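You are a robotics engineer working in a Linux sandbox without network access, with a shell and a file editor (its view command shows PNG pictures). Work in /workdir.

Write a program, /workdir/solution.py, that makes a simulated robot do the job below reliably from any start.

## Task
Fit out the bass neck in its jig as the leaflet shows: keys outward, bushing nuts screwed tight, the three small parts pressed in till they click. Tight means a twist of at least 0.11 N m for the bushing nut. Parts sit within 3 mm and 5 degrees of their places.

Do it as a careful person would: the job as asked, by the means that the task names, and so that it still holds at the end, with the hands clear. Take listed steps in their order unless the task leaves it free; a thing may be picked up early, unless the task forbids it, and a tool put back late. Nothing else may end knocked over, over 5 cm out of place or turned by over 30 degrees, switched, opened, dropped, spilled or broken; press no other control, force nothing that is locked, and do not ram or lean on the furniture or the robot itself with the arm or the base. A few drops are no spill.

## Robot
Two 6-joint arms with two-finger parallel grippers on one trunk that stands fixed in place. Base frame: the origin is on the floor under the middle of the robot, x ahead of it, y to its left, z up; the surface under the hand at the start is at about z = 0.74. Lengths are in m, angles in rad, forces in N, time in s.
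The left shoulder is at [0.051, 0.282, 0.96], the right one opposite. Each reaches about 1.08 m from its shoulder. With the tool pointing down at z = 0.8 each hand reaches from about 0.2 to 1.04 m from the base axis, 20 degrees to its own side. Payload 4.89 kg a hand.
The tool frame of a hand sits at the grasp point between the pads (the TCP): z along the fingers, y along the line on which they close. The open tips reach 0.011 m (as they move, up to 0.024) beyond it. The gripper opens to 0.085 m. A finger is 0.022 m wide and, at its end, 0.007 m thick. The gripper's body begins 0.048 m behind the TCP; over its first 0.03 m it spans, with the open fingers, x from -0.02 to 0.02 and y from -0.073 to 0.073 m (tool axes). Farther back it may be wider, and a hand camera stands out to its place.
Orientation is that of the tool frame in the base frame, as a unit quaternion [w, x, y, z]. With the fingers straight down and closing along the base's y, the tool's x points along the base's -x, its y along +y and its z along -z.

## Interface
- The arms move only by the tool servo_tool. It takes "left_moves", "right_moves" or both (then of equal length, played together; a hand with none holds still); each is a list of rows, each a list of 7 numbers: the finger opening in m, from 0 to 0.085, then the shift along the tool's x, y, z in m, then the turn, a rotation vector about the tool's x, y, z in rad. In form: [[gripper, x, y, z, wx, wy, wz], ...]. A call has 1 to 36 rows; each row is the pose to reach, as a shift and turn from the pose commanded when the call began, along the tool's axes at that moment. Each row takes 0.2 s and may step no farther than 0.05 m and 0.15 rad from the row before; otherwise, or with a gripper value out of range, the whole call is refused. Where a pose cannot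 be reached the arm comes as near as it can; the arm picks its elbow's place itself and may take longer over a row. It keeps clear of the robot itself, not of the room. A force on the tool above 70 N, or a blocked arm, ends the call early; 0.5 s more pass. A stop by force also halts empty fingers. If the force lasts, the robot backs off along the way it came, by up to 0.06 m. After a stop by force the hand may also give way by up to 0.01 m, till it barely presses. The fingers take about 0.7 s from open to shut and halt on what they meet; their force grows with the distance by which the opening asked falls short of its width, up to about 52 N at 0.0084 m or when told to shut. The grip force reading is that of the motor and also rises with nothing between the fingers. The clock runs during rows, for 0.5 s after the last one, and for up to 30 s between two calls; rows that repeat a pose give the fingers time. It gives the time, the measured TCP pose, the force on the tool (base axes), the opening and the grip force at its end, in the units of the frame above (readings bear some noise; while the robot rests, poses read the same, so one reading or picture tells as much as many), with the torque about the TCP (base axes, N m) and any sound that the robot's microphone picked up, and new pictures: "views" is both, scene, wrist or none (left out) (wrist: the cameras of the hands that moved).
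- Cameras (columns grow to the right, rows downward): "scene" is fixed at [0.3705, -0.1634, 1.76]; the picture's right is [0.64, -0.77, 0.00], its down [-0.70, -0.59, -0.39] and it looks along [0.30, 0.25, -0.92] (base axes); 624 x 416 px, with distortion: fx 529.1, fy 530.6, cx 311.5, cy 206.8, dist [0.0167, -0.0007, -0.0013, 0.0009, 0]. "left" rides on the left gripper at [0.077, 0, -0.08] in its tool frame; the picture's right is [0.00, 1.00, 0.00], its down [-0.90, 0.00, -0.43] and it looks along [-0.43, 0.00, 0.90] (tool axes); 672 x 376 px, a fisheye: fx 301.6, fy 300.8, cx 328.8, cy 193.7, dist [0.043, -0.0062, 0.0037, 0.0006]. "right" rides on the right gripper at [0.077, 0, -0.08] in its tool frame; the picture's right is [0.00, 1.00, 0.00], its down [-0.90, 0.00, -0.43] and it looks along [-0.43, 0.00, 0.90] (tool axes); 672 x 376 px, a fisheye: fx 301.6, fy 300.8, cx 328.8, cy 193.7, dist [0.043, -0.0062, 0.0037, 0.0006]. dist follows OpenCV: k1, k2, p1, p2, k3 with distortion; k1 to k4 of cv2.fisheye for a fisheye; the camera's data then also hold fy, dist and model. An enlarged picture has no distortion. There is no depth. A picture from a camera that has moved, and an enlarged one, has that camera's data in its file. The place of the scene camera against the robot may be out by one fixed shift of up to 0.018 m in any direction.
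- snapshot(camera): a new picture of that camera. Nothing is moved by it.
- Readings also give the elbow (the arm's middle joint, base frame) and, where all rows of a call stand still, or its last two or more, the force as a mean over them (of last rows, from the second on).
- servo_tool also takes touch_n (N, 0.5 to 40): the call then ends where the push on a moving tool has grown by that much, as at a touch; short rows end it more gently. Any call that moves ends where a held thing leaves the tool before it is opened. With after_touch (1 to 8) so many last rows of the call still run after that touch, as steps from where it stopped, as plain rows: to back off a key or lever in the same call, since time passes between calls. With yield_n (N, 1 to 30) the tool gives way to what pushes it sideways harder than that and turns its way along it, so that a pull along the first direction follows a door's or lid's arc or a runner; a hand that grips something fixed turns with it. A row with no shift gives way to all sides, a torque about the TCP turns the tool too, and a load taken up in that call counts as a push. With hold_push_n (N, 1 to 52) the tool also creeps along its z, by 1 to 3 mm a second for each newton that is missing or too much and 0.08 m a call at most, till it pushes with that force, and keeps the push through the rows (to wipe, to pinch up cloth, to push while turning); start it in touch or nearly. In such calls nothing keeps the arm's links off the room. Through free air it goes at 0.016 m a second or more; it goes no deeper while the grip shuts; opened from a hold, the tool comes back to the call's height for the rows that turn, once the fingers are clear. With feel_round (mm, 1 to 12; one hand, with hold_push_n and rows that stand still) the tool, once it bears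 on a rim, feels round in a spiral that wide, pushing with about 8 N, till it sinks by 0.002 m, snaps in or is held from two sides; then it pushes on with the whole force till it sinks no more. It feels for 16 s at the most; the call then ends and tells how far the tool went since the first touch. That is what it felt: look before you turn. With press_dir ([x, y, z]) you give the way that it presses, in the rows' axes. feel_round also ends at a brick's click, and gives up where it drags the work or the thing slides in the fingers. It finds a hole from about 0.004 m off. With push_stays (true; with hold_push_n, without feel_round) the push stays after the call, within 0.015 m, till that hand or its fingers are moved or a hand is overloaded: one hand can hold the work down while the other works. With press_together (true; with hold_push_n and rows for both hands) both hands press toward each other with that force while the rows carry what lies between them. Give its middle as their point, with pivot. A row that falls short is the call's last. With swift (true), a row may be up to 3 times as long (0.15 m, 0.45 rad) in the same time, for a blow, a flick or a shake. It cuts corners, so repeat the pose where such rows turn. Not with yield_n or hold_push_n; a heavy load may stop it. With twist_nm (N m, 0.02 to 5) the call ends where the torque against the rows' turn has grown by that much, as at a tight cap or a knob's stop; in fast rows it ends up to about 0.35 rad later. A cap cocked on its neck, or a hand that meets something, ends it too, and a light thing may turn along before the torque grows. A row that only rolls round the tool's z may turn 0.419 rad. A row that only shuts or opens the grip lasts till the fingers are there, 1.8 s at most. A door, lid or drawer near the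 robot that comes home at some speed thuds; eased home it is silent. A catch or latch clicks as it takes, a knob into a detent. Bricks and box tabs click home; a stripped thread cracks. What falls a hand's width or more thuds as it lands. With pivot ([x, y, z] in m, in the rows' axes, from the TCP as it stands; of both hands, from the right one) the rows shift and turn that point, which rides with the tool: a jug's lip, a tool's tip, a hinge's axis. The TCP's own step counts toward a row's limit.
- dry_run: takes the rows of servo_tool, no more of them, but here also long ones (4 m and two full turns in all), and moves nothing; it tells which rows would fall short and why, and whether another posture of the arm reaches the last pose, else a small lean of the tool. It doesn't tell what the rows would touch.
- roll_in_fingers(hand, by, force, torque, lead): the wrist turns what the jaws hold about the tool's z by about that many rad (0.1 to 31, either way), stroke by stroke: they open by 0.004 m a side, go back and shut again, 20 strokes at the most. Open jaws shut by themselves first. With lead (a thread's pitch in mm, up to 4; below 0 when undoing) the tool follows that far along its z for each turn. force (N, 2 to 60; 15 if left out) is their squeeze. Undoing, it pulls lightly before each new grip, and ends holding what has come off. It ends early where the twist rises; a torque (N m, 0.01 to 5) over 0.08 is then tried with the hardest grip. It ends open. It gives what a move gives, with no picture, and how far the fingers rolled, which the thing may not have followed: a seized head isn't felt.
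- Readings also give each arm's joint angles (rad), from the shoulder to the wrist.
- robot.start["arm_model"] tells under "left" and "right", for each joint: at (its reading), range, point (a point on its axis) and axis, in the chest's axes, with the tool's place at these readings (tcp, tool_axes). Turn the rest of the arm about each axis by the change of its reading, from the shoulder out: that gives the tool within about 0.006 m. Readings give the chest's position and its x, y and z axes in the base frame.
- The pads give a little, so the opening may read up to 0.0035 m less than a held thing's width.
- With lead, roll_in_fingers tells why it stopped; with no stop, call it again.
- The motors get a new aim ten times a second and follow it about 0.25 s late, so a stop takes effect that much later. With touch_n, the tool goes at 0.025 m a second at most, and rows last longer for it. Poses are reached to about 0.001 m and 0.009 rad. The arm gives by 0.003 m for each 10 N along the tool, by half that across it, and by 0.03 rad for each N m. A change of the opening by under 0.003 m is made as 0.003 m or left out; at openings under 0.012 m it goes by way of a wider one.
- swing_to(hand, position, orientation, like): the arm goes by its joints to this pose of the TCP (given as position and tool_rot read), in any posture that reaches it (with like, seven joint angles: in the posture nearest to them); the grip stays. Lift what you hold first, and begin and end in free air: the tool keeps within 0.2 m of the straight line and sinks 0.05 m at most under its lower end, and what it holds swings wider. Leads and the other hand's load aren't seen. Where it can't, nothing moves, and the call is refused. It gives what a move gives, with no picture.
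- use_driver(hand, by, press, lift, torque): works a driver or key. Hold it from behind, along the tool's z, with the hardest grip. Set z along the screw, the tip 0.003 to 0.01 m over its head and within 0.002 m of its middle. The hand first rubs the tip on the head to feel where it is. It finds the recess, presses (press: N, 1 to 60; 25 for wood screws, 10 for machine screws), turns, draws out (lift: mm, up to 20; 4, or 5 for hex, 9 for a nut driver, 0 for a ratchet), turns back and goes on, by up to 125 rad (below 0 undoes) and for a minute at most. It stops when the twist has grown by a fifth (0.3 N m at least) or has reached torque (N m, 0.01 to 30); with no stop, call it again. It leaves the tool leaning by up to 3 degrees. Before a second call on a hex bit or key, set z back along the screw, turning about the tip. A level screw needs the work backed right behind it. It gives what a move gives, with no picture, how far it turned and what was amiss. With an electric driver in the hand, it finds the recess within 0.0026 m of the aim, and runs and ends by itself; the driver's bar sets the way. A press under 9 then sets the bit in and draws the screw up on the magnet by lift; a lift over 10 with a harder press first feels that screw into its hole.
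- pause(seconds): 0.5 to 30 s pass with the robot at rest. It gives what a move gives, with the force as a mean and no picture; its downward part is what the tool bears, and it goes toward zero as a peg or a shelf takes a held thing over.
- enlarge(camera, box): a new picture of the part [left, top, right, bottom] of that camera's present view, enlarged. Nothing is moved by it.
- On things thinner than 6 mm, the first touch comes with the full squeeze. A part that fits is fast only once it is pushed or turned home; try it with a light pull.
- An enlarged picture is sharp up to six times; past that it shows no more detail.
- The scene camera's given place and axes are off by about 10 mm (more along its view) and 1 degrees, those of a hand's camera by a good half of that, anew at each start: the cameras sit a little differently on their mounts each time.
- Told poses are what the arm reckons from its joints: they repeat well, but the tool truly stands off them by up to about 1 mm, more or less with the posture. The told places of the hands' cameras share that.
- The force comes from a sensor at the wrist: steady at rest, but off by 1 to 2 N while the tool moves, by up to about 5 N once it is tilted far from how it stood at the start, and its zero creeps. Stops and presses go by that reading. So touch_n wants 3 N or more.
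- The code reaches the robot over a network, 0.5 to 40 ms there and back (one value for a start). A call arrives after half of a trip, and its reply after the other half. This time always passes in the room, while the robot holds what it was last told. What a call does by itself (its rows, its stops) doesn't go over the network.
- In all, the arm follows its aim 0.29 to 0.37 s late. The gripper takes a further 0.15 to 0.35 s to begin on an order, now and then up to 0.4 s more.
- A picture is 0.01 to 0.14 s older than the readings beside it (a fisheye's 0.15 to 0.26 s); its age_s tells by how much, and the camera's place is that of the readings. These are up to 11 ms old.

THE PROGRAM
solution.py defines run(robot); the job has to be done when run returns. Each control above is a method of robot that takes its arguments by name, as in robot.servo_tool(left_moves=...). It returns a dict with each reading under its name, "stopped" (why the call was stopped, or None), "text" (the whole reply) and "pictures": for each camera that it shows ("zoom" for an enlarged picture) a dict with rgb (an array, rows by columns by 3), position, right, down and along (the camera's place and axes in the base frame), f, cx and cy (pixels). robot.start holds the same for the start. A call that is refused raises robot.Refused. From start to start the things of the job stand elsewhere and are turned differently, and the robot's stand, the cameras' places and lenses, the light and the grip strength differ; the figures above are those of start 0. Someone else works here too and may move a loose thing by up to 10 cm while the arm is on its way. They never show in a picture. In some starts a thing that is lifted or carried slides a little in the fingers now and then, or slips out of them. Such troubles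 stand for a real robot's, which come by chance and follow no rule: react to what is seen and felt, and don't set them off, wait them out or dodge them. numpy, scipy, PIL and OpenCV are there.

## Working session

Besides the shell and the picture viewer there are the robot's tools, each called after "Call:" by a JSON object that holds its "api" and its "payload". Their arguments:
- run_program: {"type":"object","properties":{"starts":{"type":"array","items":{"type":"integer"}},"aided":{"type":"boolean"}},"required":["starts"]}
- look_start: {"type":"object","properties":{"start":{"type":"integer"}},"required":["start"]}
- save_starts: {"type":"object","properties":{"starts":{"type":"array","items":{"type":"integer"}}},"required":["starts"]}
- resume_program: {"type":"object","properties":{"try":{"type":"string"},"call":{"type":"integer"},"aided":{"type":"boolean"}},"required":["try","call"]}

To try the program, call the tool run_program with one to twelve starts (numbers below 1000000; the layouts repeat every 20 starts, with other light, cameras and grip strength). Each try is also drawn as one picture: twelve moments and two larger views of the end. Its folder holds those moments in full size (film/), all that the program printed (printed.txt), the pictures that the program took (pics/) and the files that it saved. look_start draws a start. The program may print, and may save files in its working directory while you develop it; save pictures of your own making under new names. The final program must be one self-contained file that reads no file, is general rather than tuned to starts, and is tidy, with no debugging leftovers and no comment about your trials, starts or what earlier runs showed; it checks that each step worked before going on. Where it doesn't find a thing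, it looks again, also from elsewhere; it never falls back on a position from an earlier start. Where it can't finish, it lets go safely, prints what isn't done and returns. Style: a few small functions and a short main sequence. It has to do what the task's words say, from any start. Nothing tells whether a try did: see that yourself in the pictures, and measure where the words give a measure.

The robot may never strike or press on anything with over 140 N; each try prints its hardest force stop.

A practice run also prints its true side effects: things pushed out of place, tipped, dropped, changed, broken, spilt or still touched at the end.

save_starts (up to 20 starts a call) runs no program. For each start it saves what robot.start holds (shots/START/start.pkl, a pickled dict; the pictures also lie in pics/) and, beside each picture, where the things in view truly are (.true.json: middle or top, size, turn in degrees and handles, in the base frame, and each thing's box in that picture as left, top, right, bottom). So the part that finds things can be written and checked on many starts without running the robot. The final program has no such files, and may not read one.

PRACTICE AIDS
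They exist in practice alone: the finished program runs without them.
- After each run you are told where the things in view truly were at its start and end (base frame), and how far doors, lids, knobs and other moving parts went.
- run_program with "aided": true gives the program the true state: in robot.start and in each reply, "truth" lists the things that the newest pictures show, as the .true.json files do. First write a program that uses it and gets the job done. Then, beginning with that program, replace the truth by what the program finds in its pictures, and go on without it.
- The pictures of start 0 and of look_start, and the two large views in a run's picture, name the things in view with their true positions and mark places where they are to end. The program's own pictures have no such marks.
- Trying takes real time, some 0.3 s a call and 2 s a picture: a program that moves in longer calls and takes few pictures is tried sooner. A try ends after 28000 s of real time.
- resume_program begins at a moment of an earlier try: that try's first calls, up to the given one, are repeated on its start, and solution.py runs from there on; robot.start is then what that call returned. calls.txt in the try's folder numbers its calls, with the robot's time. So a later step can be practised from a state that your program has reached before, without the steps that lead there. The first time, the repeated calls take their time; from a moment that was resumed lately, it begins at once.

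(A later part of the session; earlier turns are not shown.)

```bash
cd /workdir && cat src/b_shapes.py src/e_jig.py && cat dv.py t29.py t30.py tmp/v.py
```

```text
# ---------------------------------------------------------------- models

def ring(radius, at=(0, 0), corners=24, phase=0.0):
    a = (np.arange(corners) + phase) * 2 * np.pi / corners
    return radius * np.c_[np.cos(a), np.sin(a)] + at


def rect(x0, x1, y0, y1):
    return np.array([[x0, y0], [x1, y0], [x1, y1], [x0, y1]], float)


def mirrored(half):
    return np.r_[half, np.array(half)[::-1] * [1, -1]]


def level(outline, z):
    return np.c_[outline, np.full(len(outline), z)]


def prism(outline, z0, z1):
    return np.r_[level(outline, z0), level(outline, z1)]


def box(x0, x1, y0, y1, z0, z1):
    return prism(rect(x0, x1, y0, y1), z0, z1)


def lathe(*profile):
    return np.concatenate([level(ring(radius), z) for radius, z in profile])


def rounded_box(a, b, height, radius):
    steps = np.linspace(0, np.pi / 2, 4)
    ball = [[np.cos(u) * np.cos(w), np.cos(u) * np.sin(w), np.sin(u)] for u in steps for w in steps]
    corner = radius * (np.array(ball) - 1) + [a, b, height / 2]
    return np.concatenate([corner * signs for signs in product((1, -1), repeat=3)]) + height / 2 * Z


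def hull_edges(points):
    """Ends, the two face normals and the sharpness of every edge of a convex solid."""
    hull = ConvexHull(points)
    for i, (corners, neighbours) in enumerate(zip(hull.simplices, hull.neighbors)):
        for k, j in enumerate(neighbours):
            m, n = hull.equations[i, :3], hull.equations[j, :3]
            if j > i and m @ n < 0.9999:
                yield points[corners[k - 1]], points[corners[k - 2]], m, n, m @ n < 0.8


class Shape:
    """Convex solids, marks (outline, face normal) on them, and blocks that only hide and collide."""

    def __init__(self, solids=(), marks=(), blocks=(), pitch=1.3):
        self.points = np.concatenate([*solids, *blocks]) * MM
        self.middle = (self.points.min(0) + self.points.max(0)) / 2
        self.radius = norm(self.points - self.middle, axis=1).max()
        self.planes = [np.unique(ConvexHull(p).equations.round(5), axis=0) * [1, 1, 1, MM]
                       for p in [*solids, *blocks]]
        lines = [edge for solid in solids for edge in hull_edges(solid)]
        lines += [(a, b, n, n, True) for loop, n in marks for a, b in zip(loop, np.roll(loop, -1, 0))]
        samples = []
        for a, b, m, n, sharp in lines:
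            count = int(np.ceil(norm(b - a) / pitch))
            samples += [[*(a + (b - a) * (i + 0.5) / count) * MM, *(b - a) / count * MM, *m, *n, sharp]
                        for i in range(count)]
        self.samples = np.reshape(samples, (-1, 13))
        self.cloud = np.r_[self.points, self.samples[:, :3]]

    def hides(self, points, eye):
        """Which points the shape hides from the eye, all in its own frame."""
        rays = (eye - points) / norm(eye - points, axis=1)[:, None]
        hidden = np.zeros(len(points), bool)
        for planes in self.planes:
            rate = rays @ planes[:, :3].T + 1e-12
            cross = -(points @ planes[:, :3].T + planes[:, 3] + 0.1 * MM) / rate
            hidden |= np.where(rate < 0, cross, 0).max(1).clip(0) < np.where(rate > 0, cross, 9).min(1)
        return hidden

    def edges(self, eye):
        """Middles and spans of the pieces of edge that the eye sees."""
        s = self.samples
        first, second = (np.sum((eye - s[:, :3]) * s[:, k:k + 3], 1) > 0 for k in (6, 9))
        s = s[np.where(s[:, 12] > 0, first | second, first ^ second)]
        s = s[~self.hides(s[:, :3], eye)]
        return s[:, :3], s[:, 3:6]

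    def distance(self, points, lift=1.0):
        """About how far each point lies outside; with lift, height over a top face counts more."""
        return np.min([((points @ p[:, :3].T + p[:, 3]) * np.where(p[:, 2] > 0.95, lift, 1)).max(1)
                       for p in self.planes], axis=0)


POSTS = [(-26, 25), (-26, -25), (26, 25), (26, -25)]


def jig_shape():
    pockets = [rect(x - 13.55, x + 13.55, y - 13.55, y + 13.55) for x, y in POSTS]
    plate = rect(-62.7, 62.1, -92, 92)
    marks = [(level(o, z), Z) for o in [*pockets, plate] for z in (18, 24)]
    marks += [(level(rect(62.1, 440, -40, 40), 12), Z)]
    blocks = [prism(plate, 0, 18), box(62, 440, -40, 40, 0, 12), box(390, 430, -38, 38, 12, 32),
              box(390, 430, -38, -29.5, 32, 44), box(390, 430, 29.5, 38, 32, 44)]
    blocks += [box(a, b, -92, 92, 18, 24) for a, b in ((-62.7, -39.55), (-12.45, 12.45), (39.55, 62.1))]
    blocks += [box(-62.7, 62.1, a, b, 18, 24) for a, b in ((-92, -38.55), (-11.45, 11.45), (38.55, 92))]
    return Shape([], marks, blocks, pitch=3)


def neck_shape():
    paddle = np.array([(66, 33.5), (56, 37.3), (46, 38.8), (16, 38.8), (-19, 40.5), (-34, 39.5), (-46, 36.5),
                       (-56, 31), (-60.3, 23.5), (-60.6, 15), (-51, -23), (-46, -32), (-39, -36.8), (-24, -39),
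                       (46, -38.8), (56, -37.3), (66, -33.5)])
    throat = mirrored([(66, 33.5), (76, 27.5), (86, 23.3), (99.3, 21)])
    shaft = mirrored([(112, 21.5), (442, 28)])
    frets = 112 + 508 * (1 - 2 ** (-np.arange(18) / 12))
    dots = [((frets[n - 1] + frets[n]) / 2, y)
            for n, y in ((3, 0), (5, 0), (7, 0), (9, 0), (12, 11), (12, -11), (15, 0))]
    face = [np.r_[throat[3::-1], paddle[1:-1], throat[:3:-1]], ring(2.85, (52, 0)), rect(72.5, 89.5, -3.75, 3.75)]
    face += [ring(7.45, at) for at in POSTS]
    inlays = [ring(3, at, 12) for at in dots] + [rect(x - 0.8, x + 0.8, -21, 21) for x in frets[1:]]
    marks = [(level(o, 14.3), Z) for o in face] + [(level(o, 24.7), Z) for o in inlays]
    marks += [(level(o, -0.1), -Z) for o in face] + [(level(shaft * [1, 1.03], 15), -Z)]
    solids = [prism(shaft, 20.5, 24.4), box(99.5, 105, -21.4, 21.4, 17.5, 20.4)]
    back = np.r_[prism(shaft, 15, 20.5), level(shaft * [1, 0.85], 6), level(shaft * [1, 0.45], 0)]
    blocks = [prism(paddle, 0, 14.2), prism(throat * [1, 0.9], 0, 14.2), box(99.3, 112, -21.4, 21.4, 0, 17.4),
              back, box(380, 442, -26, 26, 0, 20.5)]
    return Shape(solids, marks, blocks, pitch=2)


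def head_shape():
    key = mirrored([(30.3, 3), (33, 7.6), (38, 11.1), (44, 13.4), (50, 14.2), (54.5, 13), (57.5, 8.6), (58.8, 3)])
    shaft, boss = (lathe((r, a), (r, b))[:, [0, 2, 1]] + 7 * Z for r, a, b in ((2.3, 18.3, 30.3), (3.2, 13, 18.3)))
    return Shape([rounded_box(13, 13, 14, 1.5), lathe((6.85, 14), (6.85, 17.6), (4.75, 20.2)),
                  lathe((4.75, 20.2), (4.75, 51), (3.5, 53)), prism(key[:, ::-1], 6.8, 8.7), shaft, boss],
                 [(level(rect(-12.3, 12.3, -12.3, 12.3), 13.9), Z)])


def nut_shape():
    solids = [lathe((6.85, 0), (6.85, 4.6)), lathe((10.95, 4.6), (10.95, 5.5)),
              prism(ring(9.25, corners=6, phase=0.5), 5.5, 15.4)]
    return Shape(solids, [(level(ring(5.2), 15.4), Z), (level(ring(5.2), 0), -Z)])


def string_nut_shape():
    notches = [(y - 1.2, y + 1.2) for y in (-16.5, -5.5, 5.5, 16.5)]
    marks = [(level(rect(-3, 3, a, b), 11), Z) for a, b in notches]
    marks += [(level(rect(a, b, 9.3, 11), 3 * s)[:, [2, 0, 1]], s * X) for a, b in notches for s in (1, -1)]
    return Shape([rounded_box(3, 21.4, 11, 0.5)], marks)


def cover_shape():
    outline = mirrored([(16.2, 11), (3.6, 10.9), (-2.9, 9.8), (-9.4, 8.5), (-13.9, 6.6), (-16.9, 3.7), (-18, 0.8)])
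    return Shape([prism(outline, 5, 7.6), box(-7.7, 7.7, -3.1, 3.1, 0, 5)], [(level(outline * [0.96, 0.935], 8), Z)])


def retainer_shape():
    return Shape([lathe((1.5, 0), (2.35, 1), (2.35, 8)), lathe((5.95, 8), (5.95, 11)),
                  lathe((5.95, 11), (7.95, 12), (7.95, 18.3), (7.2, 19))])


def board_shape():
    pegs = [lathe((3.9, 12), (3.9, 19)) + [x, y, 0] for x, y in product((-26, 26), (-68, -20))]
    rails = [box(-15, 15, y, y + 3, 12, 15) for y in (63.5, 73.5)] + [box(x, x + 4, 21, 31, 12, 18) for x in (11, 33)]
    holes = [(level(outline, 12), Z) for outline in (rect(15, 33, 22, 30), ring(2.8, (-30, 26), 12))]
    return Shape([box(-52, 52, -92, 92, 0, 12), *pegs, *rails], holes, pitch=2.5)


def tip_reach(opening):
    """How far the fingertips stand out beyond the TCP."""
    return np.interp(opening, [0, 0.02, 0.04, 0.06, 0.075, 0.085], [24.0, 24.2, 22.3, 18.9, 14.6, 10.9]) * MM


@lru_cache
def hand_shape(opening_mm, whole=False):
    """The fingers, which the hand's camera sees, or the whole hand."""
    g, e = opening_mm / 2, tip_reach(opening_mm * MM) / MM
    finger = [box(-11, 11, g, g + 7, e - 39, e), box(-8, 8, g + 7, g + 13.5, e - 39, e - 6),
              np.r_[level(rect(-14, 14, g, g + 31), e - 39), prism(rect(-19, 19, 6, 63 + g / 4), -92, -68)]]
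    palm = np.r_[level(rect(-20, 20, -25, 25), -47), level(rect(-24, 24, -42, 42), -80)]
    body = [lathe((30, -80), (38, -95), (44, -260)), box(-54, -28, -18, 18, -135, -83), box(38, 101, -24, 24, -122, -77)]
    return Shape([palm, *finger] + [p * [1, -1, 1] for p in finger] + body * whole, pitch=6)


# ---------------------------------------------------------------- the bench from above

CELL = 3 * MM
UPTURNED = pose(25 * MM * Z, rot(np.pi * X))


def plan(views, middle, half, others=()):
    """A level grid round a point, the edges that the views show on it, as complex numbers
    whose angle is twice that of the edge's normal, and their strength in any direction."""
    x, y = (np.arange(-round(reach / CELL) * 2, round(reach / CELL) * 2 + 1) * CELL / 2 for reach in half)
    grid = middle + np.stack([*np.meshgrid(x, y), np.zeros((len(y), len(x)))], -1)
    total = strength = count = 0
    for view in views:
        seen = view.shows(grid)
        seen[seen] = view.free(grid[seen], others)
        seen = cv2.erode(seen.astype(np.float32), np.ones((5, 5)))
        image = view.sample(cv2.GaussianBlur(view.image, (0, 0), 0.5 * view.pixels_per_mm(middle)), grid)
        edges = np.sum((cv2.Sobel(image, -1, 1, 0, scale=0.25) + 1j * cv2.Sobel(image, -1, 0, 1, scale=0.25)) ** 2, 2)
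        edges *= seen / (abs(edges) + 0.5)
        total, strength, count = total + edges, strength + abs(edges), count + seen
    return grid[::2, ::2], total / np.maximum(count, 1), strength / np.maximum(count, 1)


def spot(views, shape, middle, half, others, side=np.eye(4)):
    """Poses on the table at which the outline of a big thing, lying on one side, matches the views; the best first."""
    grid, edges, _ = plan(views, middle, half, others)
    edges = gaussian_filter(edges, 2)[::2, ::2]
    size = [fft.next_fast_len(n + round(shape.radius / CELL)) for n in edges.shape]
    spectrum, found = fft.fft2(edges, size), []
    points, spans = shape.edges(100 * side[2, :3])
    for yaw in np.radians(np.arange(0, 360, 2)):
        T = pose(R=rot(yaw * Z)) @ side @ pose(-shape.middle * [1, 1, 0])
        along, stamp = spans @ T[:2, :3].T @ [1, 1j], np.zeros(size, np.complex64)
        cells = np.round(apply(T, points) / CELL).astype(int)
        np.add.at(stamp, (cells[:, 1] % size[0], cells[:, 0] % size[1]), -along ** 2 / (abs(along) + 1e-9))
        score = fft.ifft2(spectrum * fft.fft2(stamp).conj()).real[:len(edges), :edges.shape[1]]
        found.append((score.max(), pose([*grid.reshape(-1, 3)[score.argmax(), :2], TABLE]) @ T))
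    return [T for _, T in ranked(found)]


def find_big(views, shape, middle, half, slack=LYING, others=()):
    """The evidence for a big thing within half of the middle, and its pose."""
    fits = [refine(views, shape, T, slack, (6, 4, 3, 2, 1.5, 1))
            for T in spot(views, shape, middle, half, others)[:6]]
    return ranked((evidence(views, shape, T, reach=1), T) for T in fits)[0]


def find_aslant(views, shape, middle, half, others):
    """The same for a long thing that may lie across others, and on its face."""
    fits = [(0, None)]
    for height, side in product((0.015, 0.04), (np.eye(4), UPTURNED)):
        T = raised(spot(views, shape, middle + height * Z, half, others, side)[0], height + 0.01)
        near = sorted(views, key=lambda view: -view.shows(apply(T, shape.cloud)).sum())[:8]
        for U in (T, turned(T, apply(T, shape.middle), np.pi * Z)):
            U = climb(near, shape, U, (8 * MM, 0.08, 0.03, 0.017), (2, 2, 1, 1, 0.5, 0.5))[1]
            U = refine(near, shape, U, ASLANT, (3, 3, 2, 2, 1.5, 1))
            fits = ranked([*fits, (evidence(near, shape, U, reach=1), U)])
            log("  aslant", height, f"{evidence(near, shape, U, reach=1):.2f}", pp(U))  #D
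            if fits[0][0] > 0.65:
                return fits[0]
    return fits[0]


def calibrate(views, shape, guess):
    """The error of a camera's mount, and the pose of a level, fixed thing as that arm reckons it."""
    def misfits(x, found, slack):
        for view in views:
            view.place(np.eye(4), x[:6])
        T = guess @ pose(x[6:9], rot(x[9:]))
        return np.concatenate([view.misfit(T, *match[:3]) * match[3] for view, match in found] + [x / slack])

    x, poses = np.zeros(12), [scan([view], shape, [guess], square(0.024, 2 * MM))[0][1] for view in views]
    for height, reaches in ((0.01 * MM, (6, 4, 3, 2, 1.5, 1)), (2 * MM, (3, 2, 1.5, 1)), (2 * MM, (1.5, 1))):
        fits = [(view, refine([view], shape, T, AFLOAT, reaches)) for view, T in zip(views, poses)]
        found = [(view, view.matches(shape, T, 2)) for view, T in fits if evidence([view], shape, T, reach=1) > 0.7]
        if len(found) < 4:
            raise Trouble("the jig's plate is not seen well enough to measure by")
        terms = found, np.array([0.02] * 6 + [0.1, 0.1, height, 0.002, 0.002, 1])
        x = least_squares(misfits, x, x_scale=0.01, args=terms).x
        x = least_squares(misfits, x, x_scale=0.01, args=terms, loss="cauchy", f_scale=0.5).x
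        misfits(x, *terms)
        poses = [guess @ pose(x[6:9], rot(x[9:]))] * len(views)
    return x[:6], poses[0]


"dev helpers"
import pickle, json, time
import numpy as np, cv2
from prog import *
np.set_printoptions(suppress=True,precision=4,linewidth=170)
def sheet(name,ims,cols=3,scale=1.0):
    ims=[cv2.resize(i,None,fx=scale,fy=scale,interpolation=cv2.INTER_AREA if scale<1 else cv2.INTER_CUBIC) for i in ims]
    h=max(i.shape[0] for i in ims); w=max(i.shape[1] for i in ims); rows=(len(ims)+cols-1)//cols
    M=np.zeros((h*rows,w*min(cols,len(ims)),3),np.uint8)
    for k,i in enumerate(ims): M[(k//cols)*h:(k//cols)*h+i.shape[0],(k%cols)*w:(k%cols)*w+i.shape[1]]=i
    cv2.imwrite(name,M[...,::-1])
def draw(v,items,k=1,im=None,others=()):
    im=cv2.resize(v.rgb,None,fx=k,fy=k,interpolation=cv2.INTER_CUBIC) if im is None else im
    cols=[(255,0,255),(0,255,0),(0,255,255),(255,255,0),(255,80,0)]
    for n,(shape,T) in enumerate(items):
        for p in v.outline(shape,T,others)[1]: cv2.circle(im,tuple(int(round(16*((c+.5)*k-.5))) for c in p),9,cols[n%5],-1,cv2.LINE_AA,4)
    return im
def cut(v,im,P,half,k=1):
    c=(v.project(P)*k).astype(int); im=cv2.copyMakeBorder(im,half,half,half,half,0); c=np.clip(c,0,im.shape[0]-2*half)
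    return im[c[1]:c[1]+2*half,c[0]:c[0]+2*half]
class FakeHand:
    def __init__(s): s.world,s.mount,s.white,s.width=np.eye(4),np.zeros(6),np.ones(3),.085
def load(path):
    d=pickle.load(open(path,'rb')); V=[]; H={'left':FakeHand(),'right':FakeHand()}
    for side in H:
        px=np.concatenate([q['pic']['rgb'][::8,::8].reshape(-1,3) for q in d['views'] if q['side']==side and q['tag']=='survey'] or [d['start']['pictures'][side]['rgb'].reshape(-1,3)])
        H[side].white=np.median(px,0)
    for q in d['views']:
        H[q['side']].width=q['width']; v=View(q['pic'],q['tool'][:3,:3],H[q['side']]); v.side,v.tag=q['side'],q['tag']; V.append(v)
    return d,V,H
def recorded(run,idx=None):
    R=pickle.load(open(f'/workdir/runs/{run}/views.pkl','rb')); out=[]
    for i in (range(len(R)) if idx is None else idx):
        q=R[i]; h=FakeHand(); h.__dict__.update(q); C=q['told_tool']@q['on_tool']
        v=View(dict(rgb=cv2.imread(f'/workdir/runs/{run}/v{i:03d}.png')[...,::-1].copy(),f=q['f'],cx=q['centre'][0],cy=q['centre'][1],position=C[:3,3],right=C[:3,0],down=C[:3,1],along=C[:3,2]),q['told_tool'][:3,:3],h)
        v.side,v.target,v.span,v.n,v.call=q['side'],q['target'],q['span'],i,q['call']; out.append(v)
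    return out
import glob,sys
sys.path.insert(0,'/workdir/tmp')
def rundir(s): return [p.split('/')[-1] for p in sorted(glob.glob(f'/workdir/runs/02[01]_start{s}'))][0]
def state(s): return pickle.load(open(f'/workdir/runs/{rundir(s)}/state.pkl','rb'))
def cal_views(s,side):
    R=pickle.load(open(f'/workdir/runs/{rundir(s)}/views.pkl','rb')); st=state(s)
    idx=[i for i in range(st['first']) if R[i]['side']==side]; V=recorded(rundir(s),idx)
    for v in V: v.white=[h['white'] for h in st['hands'] if h['side']==side][0]
    return V
def mm(v): return (np.asarray(v)*1e3).round(2)
def pp(T): return f"{mm(T[:3,3])} yaw {np.degrees(yaw_of(T)):.2f} tilt {np.degrees(tilt_of(T)):.2f}"
def survey_views(s):
    st=state(s); C=pickle.load(open('/workdir/tmp/cals.pkl','rb'))[s]; T=C['right'][1]; jig=pose([*T[:2,3],TABLE],rot(yaw_of(T)*Z))
    n=len(pickle.load(open(f'/workdir/runs/{rundir(s)}/views.pkl','rb'))); V=recorded(rundir(s),range(st['first'],n))
    for v in V: v.place(pose(jig[:3,3]-C[v.side][1][:3,3]),C[v.side][0])
    return V,jig
def truth(s):
    from o import things
    return things(s%20)
def bench_of(s,J):
    B=pickle.load(open('/workdir/tmp/bigs.pkl','rb'))[s]; b=Bench.__new__(Bench); b.hands=[]
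    b.things=[Thing(JIG,J),Thing(NECK,B["bass neck"]),Thing(BOARD,B["parts board"])]; return b
SMALL={k.name:k for k in PARTS}
# survey-level clutter of true parts and of false spots
from exd import *
cv2.setNumThreads(1)
for run in sys.argv[1:]:
    R=pickle.load(open(f'runs/{run}/views.pkl','rb')); L=open(f'runs/{run}/log.txt').read()
    n,first=map(int,re.search(r'survey (\d+) \[(\d+)\]',L).groups())
    b=next(cases(run))[0]; V=recorded(run,range(first,first+n)); J=b.one(JIG).T
    tr={(q['name'],tuple(q['centre'])) for i in range(first,first+n) for q in R[i]['truth'] or []}
    middle=J[:3,3]+[-.03,-.14,.01]; t0=time.time()
    S=spots(b,V,middle,np.array([.33,.53])); print(run,len(S),'spots',f'{time.time()-t0:.0f}s')
    for near in S:
        name=[nm for nm,c in tr if nm in SMALL and norm(np.array(c[:2])-near[:2])<.025]
        views=sorted([v for v in V if v.free(near+level(ring(.015,corners=4),0)).all()],key=lambda v:norm(v.project(near)-v.centre))[:4]
        if not views: continue
        g,_,busy=plan(views,np.r_[near[:2],TABLE+.005],[.05,.05],b.solids(near)); g2=norm(np.stack(np.meshgrid(*[np.linspace(-.05,.05,len(busy))]*2)),axis=0)
        print('  ',mm(near-J[:3,3])[:2],name,f'{busy[(g2>.028)&(g2<.05)].mean():.2f}')
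from exd import *
cv2.setNumThreads(1)
for run,want in (('024_start19',(72,75,152,154,242,244,250,260,283,286,289,290,295)),('024_start14',(74,60))):
  for b,m,kind,(p,yaw,tilt),idx in cases(run):
    if idx[0] in want:
        V=recorded(run,idx); m2,t=identify(b,V,[kind],V[0].target,.012,leaning=True); print(idx,kind.name,m,f'-> {m2:.2f}',t and pp(t.T))
import sys,glob; sys.path.insert(0,'/workdir')
from dv import *
# v.py run scale cols idx...   (d-prefixed index = overlay)
run,scale,cols=sys.argv[1],float(sys.argv[2]),int(sys.argv[3]); ims=[]
for a in sys.argv[4:]:
    r=run
    if ':' in a: r,a=a.split(':')
    f=glob.glob(f'/workdir/runs/{r}/d{int(a[1:]):03d}_*')[0] if a[0]=='d' else f'/workdir/runs/{r}/v{int(a):03d}.png'
    im=cv2.imread(f)[...,::-1].copy(); cv2.putText(im,a,(5,30),0,1,(255,255,0),2); ims.append(im)
print([i.shape for i in ims]); sheet('/workdir/tmp/a.png',ims,cols,scale)
```

```bash
cd /workdir && cat src/h_handle.py; cat pr.sh mk.sh build.py stats.py
```

```text
# ---------------------------------------------------------------- handling

CAMERA_UP, CAMERA_DOWN = np.radians([-62, 43])
UPRIGHT, INVERTED = np.radians([15, 160])


@dataclass
class Load:
    """A held thing, its width and its pose in the tool's frame."""
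    thing: Thing
    width: float
    held: np.ndarray


def best(options, trouble):
    """The rest of the option with the greatest merit."""
    options = ranked(option for option in options if option[0] > -np.inf)
    if not options:
        raise Trouble(trouble)
    log("merit", f"{options[0][0]:.2f} of", len(options))  #D
    return options[0][1:]


def look_between(hand, kind, T):
    """A picture of the part of a thing that lies at the fingertips of a tool at T."""
    return hand.look(apply(T, 0.02 * Z), min(0.2, 3 * kind.shape.radius + 0.04))


def pick(bench, hand, thing, grip, width, room=ROOM, low=False):
    """Takes a thing with the tool at the pose grip in its frame; low is a light grip close over the top that it lies on."""
    kind, others = thing.kind, bench.solids(thing.middle, thing)
    hand.opening = width + 2 * room
    bench.failed_at.append(thing.T @ grip)
    across = (thing.T @ grip)[:3, 1]
    up = (Z - across[2] * across) / (1 - across[2] ** 2)
    bench.go(hand, pose(0.045 * up) @ thing.T @ grip)
    view = look_between(hand, kind, thing.T @ grip)
    found = refine([view], kind.shape, thing.T, LYING, (2, 1.2, 0.7, 0.4), others)
    log("pick", hand.side, kind.name, view.n, f"e {evidence([view], kind.shape, found, others):.2f}", mm(apply(found, kind.shape.middle) - thing.middle), f"yaw {np.degrees(yaw_of(thing.T @ grip @ pose(R=DOWN))):.0f}")  #D
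    snap("pick", [view], [(kind.shape, found)])  #D
    if evidence([view], kind.shape, found, others) < 0.35:
        raise Trouble(f"the {kind.name} is not where it was")
    thing.T, T = found, found @ grip
    hand.settle(pose(0.04 * up) @ T, within=1 * MM)
    touched = hand.touch_down(T[2, 3] + 4 * MM, step=5 * MM, up=up)
    if not touched:
        hand.settle(pose(4 * MM * up) @ T, within=0.5 * MM)
        touched = hand.touch_down(T[2, 3] - 3 * MM * low, up=up)
    log("  down", touched, mm(hand.T[:3, 3] - T[:3, 3]))  #D
    if touched and hand.T[2, 3] > T[2, 3] + 2 * MM:
        raise Trouble(f"the fingers land on something at the {kind.name}")
    if touched:
        hand.rise(tip_reach(width) - tip_reach(hand.opening) + 0.4 * MM)
    hand.grip(width - 5 * MM if low else 0)
    held = inv(grip)
    held[[0, 2], 3] = (inv(hand.T) @ thing.T)[[0, 2], 3]
    hand.load = Load(thing, max(hand.width, width), held)
    log("  grip", mm(hand.width), "of", mm(width), hand.read("grip_force"), hand.read("contact_force"), mm(hand.T[:3, 3] - T[:3, 3]))  #D
    bench.drop(thing)
    if not (hand.holds and hand.rise(0.03) and hand.holds):
        raise Trouble(f"the {kind.name} is not in the hand")
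    bench.failed_at.pop()


def carry(bench, hand, goal):
    """Brings the load to a pose. Where the neck has to be turned round, that is done in front of the jig."""
    goal = goal @ inv(hand.load.held)
    if hand.load.thing.kind is NECK and gap(hand.T, goal)[1] > 0.5:
        place = [bench.one(JIG).T[0, 3] - 0.07, goal[1, 3], max(goal[2, 3], CRUISE)]
        for T in (hand.T, goal):
            bench.go(hand, pose(place, T[:3, :3]))
    bench.go(hand, goal)
    if not hand.holds:
        raise Trouble(f"the {hand.load.thing.kind.name} has slipped out")


def release(hand, room=ROOM):
    hand.grip(hand.load.width + 2 * room)
    hand.load = None
    hand.rise(0.04)


def resting_places(bench, hand, pitch):
    """Poses of the tool, at a pitch, in which its load is down on a free part of the bench, with their merits."""
    load, jig = hand.load, bench.one(JIG).T[:3, 3]
    places = np.array([[max(0.34, jig[0] - x), jig[1] - y, TABLE + 0.01]
                       for x in (0.14, 0.19, 0.24) for y in np.arange(-0.15, 0.46, 0.05)])
    room = np.min([thing.distance(places) for thing in bench.things], axis=0).clip(0, 0.08)
    worth = 30 * room - norm(places - hand.T[:3, 3], axis=1)
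    tips = level(rect(-0.011, 0.011, 0, 0), tip_reach(load.width))
    points = np.r_[apply(load.held, load.thing.kind.shape.points), tips]
    for k, yaw in product(np.argsort(-worth)[:8], np.radians(ROUND)):
        T = tool_pose((0, 0, 0), yaw, pitch)
        T[:3, 3] = [*(places[k] - apply(T @ load.held, load.thing.kind.shape.middle))[:2], TABLE - apply(T, points)[:, 2].min()]
        laid = Thing(load.thing.kind, T @ load.held)
        handy = tilt_of(laid.T) < 0.5 or any(h.reaches(hold[1]) for h in bench.hands for hold in turning_holds(laid))
        yield worth[k] + 2 * handy + bench.ease(hand, raised(T, 2 * MM), load.width + 4 * ROOM), T


def neck_places(bench, hand):
    """The same for the neck. Where it has lain aslant, something may be hidden."""
    load, jig = hand.load, bench.one(JIG).T
    side = UPTURNED if load.held[2, 2] > 0 else np.eye(4)
    cloud = np.concatenate([thing.cloud[::3] for thing in bench.things + [load.thing] * (not load.thing.on_table)])
    for x, y, turn, yaw in product(np.arange(0, 0.5, 0.05), np.arange(-0.24, 0.2, 0.03), (0, 180), range(-30, 31, 15)):
        bed = jig @ pose([x, y, 0], rot(np.radians(turn + yaw) * Z))
        room = norm((abs(apply(inv(bed), cloud)[:, :2]) - [0.255, 0.04]).clip(0), axis=1).min()
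        ends = apply(bed, level(rect(-0.255, 0.255, -0.03, 0.03), 0))
        if room > 0 and ends[:, 0].min() > 0.32:
            T = bed @ side @ pose(-NECK.shape.middle * X) @ inv(load.held)
            outside = max(0, bench.beyond(ends).max())
            yield 60 * min(room, 0.03) - 30 * outside - 0.1 * gap(T, hand.T)[1] + bench.ease(hand, T, OPEN), T


def set_down(bench, hand, pitch=0.0):
    """Lays the load down on a free place."""
    load = hand.load
    places = neck_places(bench, hand) if load.thing.kind is NECK else resting_places(bench, hand, pitch)
    load.thing.T = best(places, "there is no free place on the bench")[0] @ load.held
    carry(bench, hand, raised(load.thing.T, 0.025))
    hand.touch_down(hand.T[2, 3] - 0.018, step=5 * MM) or hand.touch_down(hand.T[2, 3] - 0.012)
    log("set down", pp(load.thing.T), mm(hand.T[:3, 3] - (load.thing.T @ inv(load.held))[:3, 3]), f"yaw {np.degrees(yaw_of(hand.T @ pose(R=DOWN))):.0f} pitch {np.degrees(pitch):.0f}")  #D
    snap("down", [look_between(hand, load.thing.kind, hand.T)], [(load.thing.kind.shape, hand.T @ load.held)])  #D
    load.thing.T = raised(load.thing.T, max(0, (hand.T @ load.held)[2, 3] - load.thing.T[2, 3]))
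    release(hand, 2 * ROOM)
    bench.add(load.thing)


def turning_holds(thing):
    """Ways to take a part that does not stand by a leaning hand, and to turn it toward upright."""
    tilt, up = tilt_of(thing.T), thing.T[:3, 2]
    (along, width, depth), lean = np.multiply(thing.kind.pivot[:3], MM), np.radians(thing.kind.pivot[3])
    point = apply(thing.T, along * Z)
    height = point[2] - max(thing.points[:, 2].min(), TABLE) - 0.5 * MM
    aside = max(-6 * MM, 11 * MM - (height - depth * np.cos(lean)) / np.sin(lean))
    inverted = tilt > INVERTED
    tops = np.arctan2(*thing.T[1::-1, 0]) + np.radians([*thing.kind.turns, 180]) if inverted else [np.arctan2(up[1], up[0])]
    for top, side in product(tops, (1, -1)):
        T = tool_pose(point, top + np.pi * (side > 0), side * lean) @ pose([-side * aside, 0, depth - tip_reach(width)])
        pitch = np.clip(side * (lean - tilt), CAMERA_UP, CAMERA_DOWN)
        left = tilt - abs(pitch - side * lean)
        if (thing.kind.is_round or abs(T[:3, 1] @ thing.T[:3, 1]) > 0.98) and left < 0.45 or inverted:
            yield 4 - left, T, width, pitch


def pinches(thing):
    """Ways to take a part from straight above, also with the fingers off its middle, and to leave it as it lies."""
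    tilt = tilt_of(thing.T)
    ahead = thing.T[:3, 2 if UPRIGHT < tilt < INVERTED else 0]
    any_way = thing.kind.is_round and not UPRIGHT < tilt < INVERTED
    usual = thing.T[2, 3] + thing.kind.hold[1] * MM if tilt < UPRIGHT else thing.middle[2] - 2 * MM
    heights = {usual, np.clip(thing.points[:, 2].max() - 4 * MM, usual, usual + 4 * MM)}
    for yaw, aside, tips in product(range(0, 360, 15 if any_way else 90), (0, -7 * MM, 7 * MM), heights):
        T = tool_pose([*thing.core[:2], tips], np.arctan2(ahead[1], ahead[0]) + np.radians(yaw))
        x, y, z = apply(inv(T), thing.cloud).T
        across = y[(abs(x - aside) < 11 * MM) & (z < 0)]
        width = np.ptp(across)
        yield -30 * abs(aside) - 40 * (tips - usual), T @ pose([aside, across.min() + width / 2, -tip_reach(width)]), width, 0


def hold_options(bench, thing):
    """Ways to take a part and lay it down again: their merit, the hand, its pose, the width, the room and the last pitch."""
    holds = [*pinches(thing), *(turning_holds(thing) if tilt_of(thing.T) > UPRIGHT else ())]
    return [(worth + bench.ease(hand, T, width + 2 * room), hand, T, width, room, pitch)
            for hand, room, (worth, T, width, pitch) in product(bench.hands, (ROOM, 2.5 * MM), holds)]


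def shift(bench, thing):
    """Brings a part to a free place, and nearer to upright if it can."""
    hand, T, width, room, pitch = best(hold_options(bench, thing), f"the {thing.kind.name} is out of the fingers' reach")
    pick(bench, hand, thing, inv(thing.T) @ T, width, room, low=pitch != 0)
    set_down(bench, hand, pitch)


def handovers(bench, neck):
    """Ways to pass the upturned neck on: their merit, the hands, their grips, and its poses face down, on edge and face up."""
    def rated(hand, grips, *poses):
        return [(worth + sum(bench.ease(hand, T @ grip, opening) for T in poses), grip) for worth, grip in grips]

    opening, place = NECK.hold[0] * MM + 2 * ROOM, [bench.one(JIG).T[0, 3] - 0.08, -0.05, TABLE + 0.2]
    from_behind = [(worth, UPTURNED @ raised(grip, -3 * MM)) for worth, grip in NECK.grips()]
    for (giver, taker), yaw, roll in product((bench.hands, bench.hands[::-1]), (35, 145, 215, 325), (1, -1)):
        poses = [pose(place, rot(np.radians(yaw) * Z) @ rot(roll * angle * X)) @ pose(-NECK.shape.middle)
                 for angle in (np.pi, np.pi / 2, 0)]
        gives = rated(giver, from_behind, neck.T, *poses[:2])
        takes = rated(taker, NECK.grips(), *poses[1:])
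        for (a, give), (b, take) in product(gives, takes):
            if abs(give[0, 3] - take[0, 3]) > 0.035:
                yield a + b, giver, taker, give, take, poses


def turn_over(bench, neck):
    """Passes a neck that lies on its face from one hand to the other, which lays it down face up."""
    giver, taker, give, take, (down, on_edge, up) = best(handovers(bench, neck), "the neck cannot be turned over")
    pick(bench, giver, neck, give, NECK.hold[0] * MM)
    carry(bench, giver, down)
    taker.opening, passed = OPEN, False
    if giver.move(on_edge @ give) and taker.move(*(on_edge @ raised(take, back) for back in (0.15, 0.05)), rest=2):
        taker.grip(0 if taker.move(on_edge @ take, step=5 * MM, touch_n=6) else OPEN)
        passed = taker.holds
    log("handover", passed, giver.side, mm(taker.width), mm(giver.width), taker.read("contact_force"), mm(taker.T[:3, 3] - (on_edge @ take)[:3, 3]))  #D
    if passed:
        taker.load, giver.load = Load(neck, giver.load.width, inv(take)), None
    free, holder = (giver, taker) if passed else (taker, giver)
    free.grip(OPEN)
    free.move(free.T @ pose(-0.15 * Z))
    bench.park(free)
    holder.move(up @ take if passed else down @ give)
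    set_down(bench, holder)


def let_go(bench):
    """Frees the hands after trouble, and lifts them. A neck that has fallen may have scattered the loose parts."""
    for hand in bench.hands:
        if hand.load:
            hand.grip(hand.opening)
        if hand.load and not hand.holds:
            for thing in bench.loose(PARTS) if hand.load.thing.kind is NECK else ():
                bench.drop(thing)
            bench.lost_at, width, hand.load = hand.T[:3, 3], hand.load.width, None
            hand.grip(width + 2 * ROOM)
        hand.rise(max(0.001, CRUISE - hand.T[2, 3]))
        if hand.load:
            set_down(bench, hand, np.arcsin(-hand.T[2, 0]))


def withdraw(bench):
    """Takes the hands away; what one of them still holds is lowered till it rests, and let go."""
    for hand in bench.hands:
        if hand.load:
            hand.touch_down(TABLE, step=5 * MM)
            release(hand)
        bench.park(hand)


#!/bin/bash
# compact view of a run's log: pr.sh run [from-pattern]
sed -e 's/\[ stopped in row [0-9]* ([a-z]* hand): the force on the tool changed.*/[touch]/' -e 's/np.float64(\([-0-9.]*\))/\1/g' /workdir/runs/$1/log.txt | grep -v '^ *\[touch\]$' | sed -n "/${2:-.}/,\$p" | cut -c1-${3:-200}
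#!/bin/bash
# usage: mk.sh "args of dev_run"
cd /workdir; printf 'exec(open("/workdir/dev_common.py").read())\ndef run(robot): dev_run(robot,%s)\n' "$1" > dev_tail.py; python3 build.py dev_tail.py; python3 -c "import prog"
import glob,sys
src=''.join(open(f).read() for f in sorted(glob.glob('/workdir/src/[a-y]_*.py'))).rstrip()+'\n'
open('/workdir/prog.py','w').write(src)
if len(sys.argv)>1:
    if sys.argv[1]=='final': out=''.join(l for l in src.splitlines(True) if not l.rstrip().endswith('#D'))
    else: out=src+'\n\n'+open(sys.argv[1]).read()
    open('/workdir/solution.py','w').write(out)
import re,sys,glob,numpy as np,collections
np.set_printoptions(linewidth=200,suppress=True)
ex=collections.defaultdict(list); ins=collections.defaultdict(list); pk=collections.defaultdict(list); sg=collections.defaultdict(list); inn=collections.defaultdict(list); rim=collections.defaultdict(list)
for pat in sys.argv[1:]:
  for f in sorted(glob.glob(f'runs/{pat}/log.txt')):
    cur=None
    for l in open(f):
        if m:=re.match(r' *-- step \d+ (.*)',l): cur=m[1]
        if m:=re.search(r"examine ([\d.]+) \('([a-z ]+)', '\[(.*)\] yaw .* tilt ([\d.]+)'",l):
            ex[m[2]].append(float(m[1]))
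            if float(m[1])<.88 or (float(m[4])>15 and m[2]!='string nut'): print(f.split('/')[1],l.strip())
        if m:=re.search(r"inspect \d+ \[(.*)\] yaw.* ([\d.]+)$",l): ins[cur].append((float(m[1].split()[2]),float(m[2])))
        if m:=re.search(r"pick \w+ ([a-z ]+) \d+ e ([\d.]+)",l): pk[m[1]].append(float(m[2]))
        if m:=re.search(r"sight \d+ \[([^\]]*)\]",l): sg[cur].append(max(map(float,m[1].split())))
        if m:=re.search(r"^ +(?:neck )?in \[([^\]]*)\]",l): inn[cur].append(float(m[1].split()[2]))
        if m:=re.search(r"^ +rim \[([^\]]*)\]",l): rim[cur].append(float(m[1].split()[2]))
q=lambda v:np.round(np.percentile(v,[0,10,50,90,100]),2) if len(v) else ''
for name,d in (('examine',ex),('pick',pk),('sight',sg),('rim',rim),('in',inn)):
    for k,v in d.items(): print(name,k,len(v),q(v))
for k,v in ins.items(): v=np.array(v); print('inspect',k,len(v),q(v[:,0]),q(v[:,1]))
```

```bash
cd /workdir && cat src/i_fit.py
```

```text
# ---------------------------------------------------------------- fitting

TIGHT = 0.16
MISSES = [size * MM * np.array([*signs, 0]) for size in (0, 0.45, 1) for signs in ((1, 1), (-1, -1), (1, -1), (-1, 1))][2:]


def look_again(bench, thing):
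    """The thing as it lies now, or None if it has gone."""
    bench.drop(thing)
    if thing.kind is not NECK:
        return examine(bench, [thing.kind], thing.core)
    views = sum((look_at(bench, apply(thing.T, [x, 0, 0.02]), 0.25, 0.22, [0]) for x in (0.02, 0.2, 0.38)), [])
    others = bench.solids(thing.middle, within=0.3)
    T = refine(views, NECK.shape, thing.T, AFLOAT, (4, 3, 2, 1, 0.6, 0.4), others)
    log("neck", f"{evidence(views, NECK.shape, T, others):.2f}", pp(T), [v.n for v in views])  #D
    if evidence(views, NECK.shape, T, others) < 0.5:
        return None
    bench.add(Thing(NECK, T))
    return bench.one(NECK)


def fitting_options(bench, thing, seat):
    """Ways to take an upright thing to a seat: their merit, the hand, the grip, and the turn about the seat's axis."""
    opening = thing.kind.hold[0] * MM + 2 * ROOM
    turns = [pose(R=rot(turn * Z)) for turn in np.radians(thing.kind.turns)]
    for hand, (worth, grip) in product(bench.hands, thing.kind.grips()):
        worth += bench.ease(hand, thing.T @ grip, opening)
        for turn in turns if worth > -np.inf else ():
            yield worth + bench.ease(hand, raised(seat @ turn @ grip, 4 * MM), opening), hand, grip, turn


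def fetch(bench, step):
    """Takes a loose thing of the step's kind in the hold for fitting; gives the hand and the seat in the base's frame."""
    kind, seat = step.kind, bench.one(step.base).T @ step.seat
    for _ in range(7):
        if kind is not NECK and not bench.loose([kind]):
            uncover(bench)
        search(bench, [kind])
        if not bench.loose([kind]):
            raise Trouble(f"no loose {kind.name} is found")
        thing = look_again(bench, min(bench.loose([kind]), key=lambda thing: norm(thing.middle - seat[:3, 3])))
        if thing and kind is NECK and tilt_of(thing.T) > np.pi / 2:
            thing = turn_over(bench, thing)
        if not thing:
            continue
        options = list(fitting_options(bench, thing, seat)) if kind is NECK or tilt_of(thing.T) < UPRIGHT else []
        ease = max((option[0] for option in options), default=-np.inf)
        if kind is NECK or ease > -0.8 or ease > ranked(hold_options(bench, thing))[0][0] - 0.4:
            hand, grip, turn = best(options, "the neck is out of the fingers' reach")
            pick(bench, hand, thing, grip, kind.hold[0] * MM)
            if abs(hand.width - kind.hold[0] * MM) > 3 * MM:
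                raise Trouble(f"the {kind.name} sits askew in the fingers")
            return hand, step.seat @ turn
        shift(bench, thing)
    raise Trouble(f"the {kind.name} does not come to stand")


def uncover(bench):
    """Moves the neck to a free place, if it is loose and lies on something."""
    if any(not neck.on_table for neck in bench.loose([NECK])):
        set_down(bench, fetch(bench, LAY_NECK)[0])


def base_in_view(bench, view, base, near, held=()):
    """The pose of the base as one picture shows it round a point."""
    slack = np.array([2 * MM, 2 * MM, 0.01 * MM, 1e-4, 1e-4, 0.005])
    others = [*bench.solids(near, base), *held]
    return refine([view], base.kind.shape, base.T, slack, (1.5, 1, 0.6, 0.4), others, frame=pose(near))


def sight(bench, hand, base, seat):
    """Measures the load, which may have slid, and the base in one picture; gives the tool's pose that seats the load."""
    kind, tool = hand.load.thing.kind, hand.T
    view, pads, T = look_between(hand, kind, tool), tool @ pose(0.016 * Z), tool @ hand.load.held
    depth, twist = (2 if kind is NECK else 0.01) * MM, 1e-4 if kind is STRING_NUT else 0.05
    slack = np.array([3 * MM, 0.5 * MM, depth, 0.01, 0.015, twist])
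    tipped = [pads @ pose(R=rot(pitch * Y)) @ inv(pads) @ T for pitch in np.arange(-0.4, 0.41, 0.05)]
    slid = scan([view], kind.shape, tipped, np.arange(-0.012, 0.012, 0.5 * MM)[:, None] * tool[:3, 0])[:3]
    fits = [refine([view], kind.shape, U, slack, (1, 0.7, 0.4, 0.3), frame=pads) for _, U in [(0, T), *slid]]
    sure, T = ranked((evidence([view], kind.shape, U, reach=0.3) - 0.05 * (U is not fits[0]), U) for U in fits)[0]
    log("sight", view.n, np.round([evidence([view], kind.shape, U, reach=0.3) for U in fits], 2), mm((inv(tool) @ T)[:3, 3] - hand.load.held[:3, 3]), mm(rotvec(inv(tool) @ T @ inv(hand.load.held))), end="")  #D
    if sure < 0.3 or not hand.holds:
        raise Trouble(f"the {kind.name} is not seen in the hand")
    hand.load.held = inv(tool) @ T
    found = base_in_view(bench, view, base, tool[:3, 3], [(kind.shape, T)])
    log("base", mm(apply(found @ inv(base.T), tool[:3, 3]) - tool[:3, 3]), f"{evidence([view], base.kind.shape, found, [(kind.shape, T)]):.2f}")  #D
    snap("sight", [view], [(kind.shape, T), (base.kind.shape, found)])  #D
    return found @ seat @ inv(hand.load.held)


def feel_rim(bench, hand, base, seat):
    """Sets the load on the rim beside its seat, and learns from that how far it stands out of the fingers."""
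    aside, rim, _ = np.multiply(hand.load.thing.kind.entry, MM)
    beside = pose(base.T[:3, :3] @ [aside, aside, 0]) @ raised(sight(bench, hand, base, seat), rim)
    hand.settle(raised(beside, 0.014), within=0.6 * MM)
    if not (hand.touch_down(beside[2, 3] + 3 * MM, step=4 * MM) or hand.touch_down(beside[2, 3] - 4 * MM)):
        raise Trouble(f"the {hand.load.thing.kind.name} does not meet the rim")
    log("rim", mm(hand.T[:3, 3] - beside[:3, 3]), hand.read("contact_force"))  #D
    hand.load.held = inv(hand.T) @ raised(hand.T @ hand.load.held, beside[2, 3] - hand.T[2, 3])


def insert(bench, step):
    """Fetches a part, puts it into its seat and lets go of it."""
    hand, seat = fetch(bench, step)
    base, thing = bench.one(step.base), hand.load.thing
    _, rim, sink = np.multiply(step.kind.entry, MM)
    hand.heard = ""
    carry(bench, hand, raised(base.T @ seat, rim + 0.02))
    feel_rim(bench, hand, base, seat)
    for miss in MISSES:
        hand.rise(8 * MM)
        goal = sight(bench, hand, base, seat) @ pose(miss)
        hand.settle(raised(goal, rim + 2 * MM))
        hand.touch_down(goal[2, 3] - 2 * MM)
        if hand.T[2, 3] < goal[2, 3] + rim - 0.6 * MM:
            hand.push(8)
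        log("in", mm(hand.T[:3, 3] - goal[:3, 3]), hand.read("contact_force"))  #D
        if hand.T[2, 3] < goal[2, 3] + rim - sink and hand.holds or "snap" in hand.heard:
            thing.T, thing.step, thing.hand, thing.grip = base.T @ seat, step, hand, inv(hand.load.held)
            release(hand)
            bench.add(thing)
            return thing
    raise Trouble(f"the {step.kind.name} does not go in")


def inspect(bench, thing):
    """Looks at a part that has been put in; gives its seat as its hand reckons it, and how high it stands over that."""
    hand, base, shape = thing.hand, bench.one(thing.step.base), thing.kind.shape
    hand.opening = thing.kind.hold[0] * MM + 2 * ROOM
    bench.go(hand, raised(thing.T @ thing.grip, 0.04))
    view, others = look_between(hand, thing.kind, thing.T @ thing.grip), bench.solids(thing.middle, thing)
    seat = base_in_view(bench, view, base, thing.middle) @ inv(base.T) @ thing.T
    turned = [seat @ pose(R=rot(turn * Z)) for turn in (np.arange(0, 1, 0.1) if thing.kind is NUT else [0])]
    T = scan([view], shape, turned, np.arange(-2, 9, 0.5)[:, None] * MM * Z, others)[0][1]
    T = refine([view], shape, T, np.array([0.4 * MM, 0.4 * MM, 3 * MM, 0.03, 0.03, 0.1]), (1, 0.6, 0.4), others)
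    log("inspect", view.n, pp(inv(seat) @ T), f"{evidence([view], shape, T, others):.2f}")  #D
    snap("inspect", [view], [(shape, T)])  #D
    if evidence([view], shape, T, others) < 0.4:
        bench.drop(thing)
        raise Trouble(f"the {thing.kind.name} is not in its seat")
    return seat, T[2, 3] - seat[2, 3]


def set_head(bench, step):
    head = bench.used_for(step) or insert(bench, step)
    if inspect(bench, head)[1] > 3.5 * MM:
        bench.drop(head)
        raise Trouble("the machine head is not down in its pocket")
    head.done = True


def screw_nut(bench, step):
    nut = bench.used_for(step) or insert(bench, step)
    seat, height = inspect(bench, nut)
    hand, goal = nut.hand, seat @ nut.grip
    hand.settle(raised(goal, 0.036))
    hand.touch_down(goal[2, 3] + max(height, 2 * MM), step=4 * MM)
    for _ in range(6):
        hand.settle(pose([*goal[:2, 3], min(hand.T[2, 3], goal[2, 3] + max(height, 2 * MM))], hand.T[:3, :3]))
        tight, height = hand.roll(31, lead=1.0, torque=TIGHT), 3 * MM
        if tight:
            break
    hand.rise(0.04)
    if inspect(bench, nut)[1] > 3.5 * MM or not tight:
        raise Trouble("the bushing nut has not come down tight")
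    nut.done = True


def press(part, seat, height):
    """Presses with shut fingers, harder and harder, till the part clicks."""
    hand, top = part.hand, apply(seat, part.kind.shape.points[:, 2].max() * Z)
    home = pose(top + tip_reach(0) * Z, (seat @ part.grip)[:3, :3])
    hand.grip(0)
    hand.settle(raised(home, max(height, 0) + 6 * MM))
    hand.touch_down(home[2, 3] - 2 * MM)
    for force in (20, 35, 52, 52):
        if "snap" not in hand.heard:
            hand.push(force)
            log("push", force, mm(hand.T[:3, 3] - home[:3, 3]), hand.read("contact_force"))  #D
    hand.rise(0.03)


def press_in(bench, step):
    part = bench.used_for(step) or insert(bench, step)
    if "snap" not in part.hand.heard:
        press(part, *inspect(bench, part))
    if inspect(bench, part)[1] > 3 * MM or "snap" not in part.hand.heard:
        raise Trouble(f"the {step.kind.name} has not clicked home")
    part.done = True


def heads_stand(bench):
    """Tells whether the machine heads are all seen in their pockets, and forgets those that are not."""
    views = look_round(bench, apply(bench.one(JIG).T, 0.04 * Z), 0.22)
    for head in bench.all(HEAD):
        others = bench.solids(head.middle, head)
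        T = refine(views, HEAD.shape, head.T, RESTING, (1.5, 1, 0.6), others)
        log("head", f"{evidence(views, HEAD.shape, T, others):.2f}", pp(inv(head.T) @ T), [v.n for v in views])  #D
        if evidence(views, HEAD.shape, T, others) < 0.47 or gap(T, head.T)[0] > 3 * MM:
            bench.drop(head)
    return not missing(bench, [HEAD])


def clear_way(bench, neck):
    """Shifts the loose parts that the neck, once it is laid, would rest on or keep the fingers from."""
    for _ in range(8):
        near = [thing for thing in bench.loose(PARTS) if neck.distance([thing.middle]) < 0.06]
        bench.things.append(neck)
        blocked = [t for t in near if neck.distance(t.points).min() < 4 * MM or ranked(hold_options(bench, t))[0][0] < -0.6]
        bench.things.remove(neck)
        if not blocked:
            return True
        thing = look_again(bench, blocked[0])
        if thing and not bench.one(NECK).on_table and ranked(hold_options(bench, thing))[0][0] < -0.6:
            return False
        if thing:
            shift(bench, thing)
        search(bench, PARTS)
    return False


def lower_neck(bench, hand, step):
    """Brings the holes of the neck down over the posts."""
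    jig = bench.one(JIG)
    carry(bench, hand, raised(jig.T @ step.seat, 0.085))
    for miss in MISSES[:3]:
        hand.move(raised(sight(bench, hand, jig, step.seat), 0.05), step=0.02, rest=2)
        log("  load", hand.read("contact_force"), hand.read("wrist_torque"))  #D
        goal = sight(bench, hand, jig, step.seat) @ pose(2 * miss)
        hand.settle(raised(goal, 0.045))
        hand.touch_down(goal[2, 3] - 3 * MM, step=4 * MM, force=6)
        log("neck in", mm(hand.T[:3, 3] - goal[:3, 3]), hand.read("contact_force"), hand.read("wrist_torque"))  #D
        if hand.T[2, 3] < goal[2, 3] + 2.8 * MM:
            return release(hand)
        hand.rise(goal[2, 3] + 0.075 - hand.T[2, 3])
    raise Trouble("the neck does not go over the posts")


def lay_neck(bench, step):
    seat = bench.one(JIG).T @ step.seat
    search(bench, (NECK, *PARTS))
    if missing(bench, [NECK]):
        raise Trouble("the neck is not found")
    if not (heads_stand(bench) and clear_way(bench, Thing(NECK, seat))) or missing(bench, PARTS):
        uncover(bench)
        raise Trouble("the jig is not ready for the neck")
    lower_neck(bench, fetch(bench, step)[0], step)
    bench.add(Thing(NECK, seat))
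    neck = look_again(bench, bench.one(NECK))
    if not neck or gap(neck.T, seat)[0] > 2.5 * MM or gap(neck.T, seat)[1] > 0.02 or not heads_stand(bench):
        raise Trouble("the neck does not lie in its place")
    neck.T, neck.step, neck.done = pose([*neck.T[:2, 3], seat[2, 3]], rot(yaw_of(neck.T) * Z)), step, True


# ---------------------------------------------------------------- the leaflet

TRIES = 10


@dataclass(eq=False)
class Step:
    """Something to do with a thing of a kind, whose seat is a pose in the frame of the base."""
    do: object
    kind: Kind
    base: Kind
    seat: np.ndarray


def seat_at(x, y, z, yaw=0):
    return pose(np.array([x, y, z]) * MM, rot(np.radians(yaw) * Z))


LAY_NECK = Step(lay_neck, NECK, JIG, seat_at(0, 0, 32))
LEAFLET = [
    *(Step(set_head, HEAD, JIG, seat_at(x, y, 18, 180 * (y < 0))) for x, y in POSTS),
    LAY_NECK,
    *(Step(screw_nut, NUT, NECK, seat_at(x, y, 9.7)) for x, y in POSTS),
    Step(press_in, STRING_NUT, NECK, seat_at(108.5, 0, 18.2)),
    Step(press_in, COVER, NECK, seat_at(81, 0, 10.2)),
    Step(press_in, RETAINER, NECK, seat_at(52, 0, 7)),
]


def to_do(bench):
    return [step for step in LEAFLET if not any(thing.step is step and thing.done for thing in bench.things)]


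def work(bench):
    """Takes the first step that is not done; after trouble, frees the hands and takes it again."""
    taken = []
    while to_do(bench) and taken.count(to_do(bench)[0]) < TRIES:
        step = to_do(bench)[0]
        taken.append(step)
        log("\n-- step", LEAFLET.index(step), step.kind.name)  #D
        if not attempt(bench, step.do, step) and not any(attempt(bench, let_go) for _ in range(3)):
            break
        checkpoint(bench)  #D


def run(robot):
    bench = Bench(robot)
    if attempt(bench, take_stock) or attempt(bench, take_stock):
        work(bench)
    attempt(bench, withdraw)
    left = [step.kind.name for step in to_do(bench)]
    print("Not done: " + ", ".join(left) if left else "The neck is fitted out.")
```

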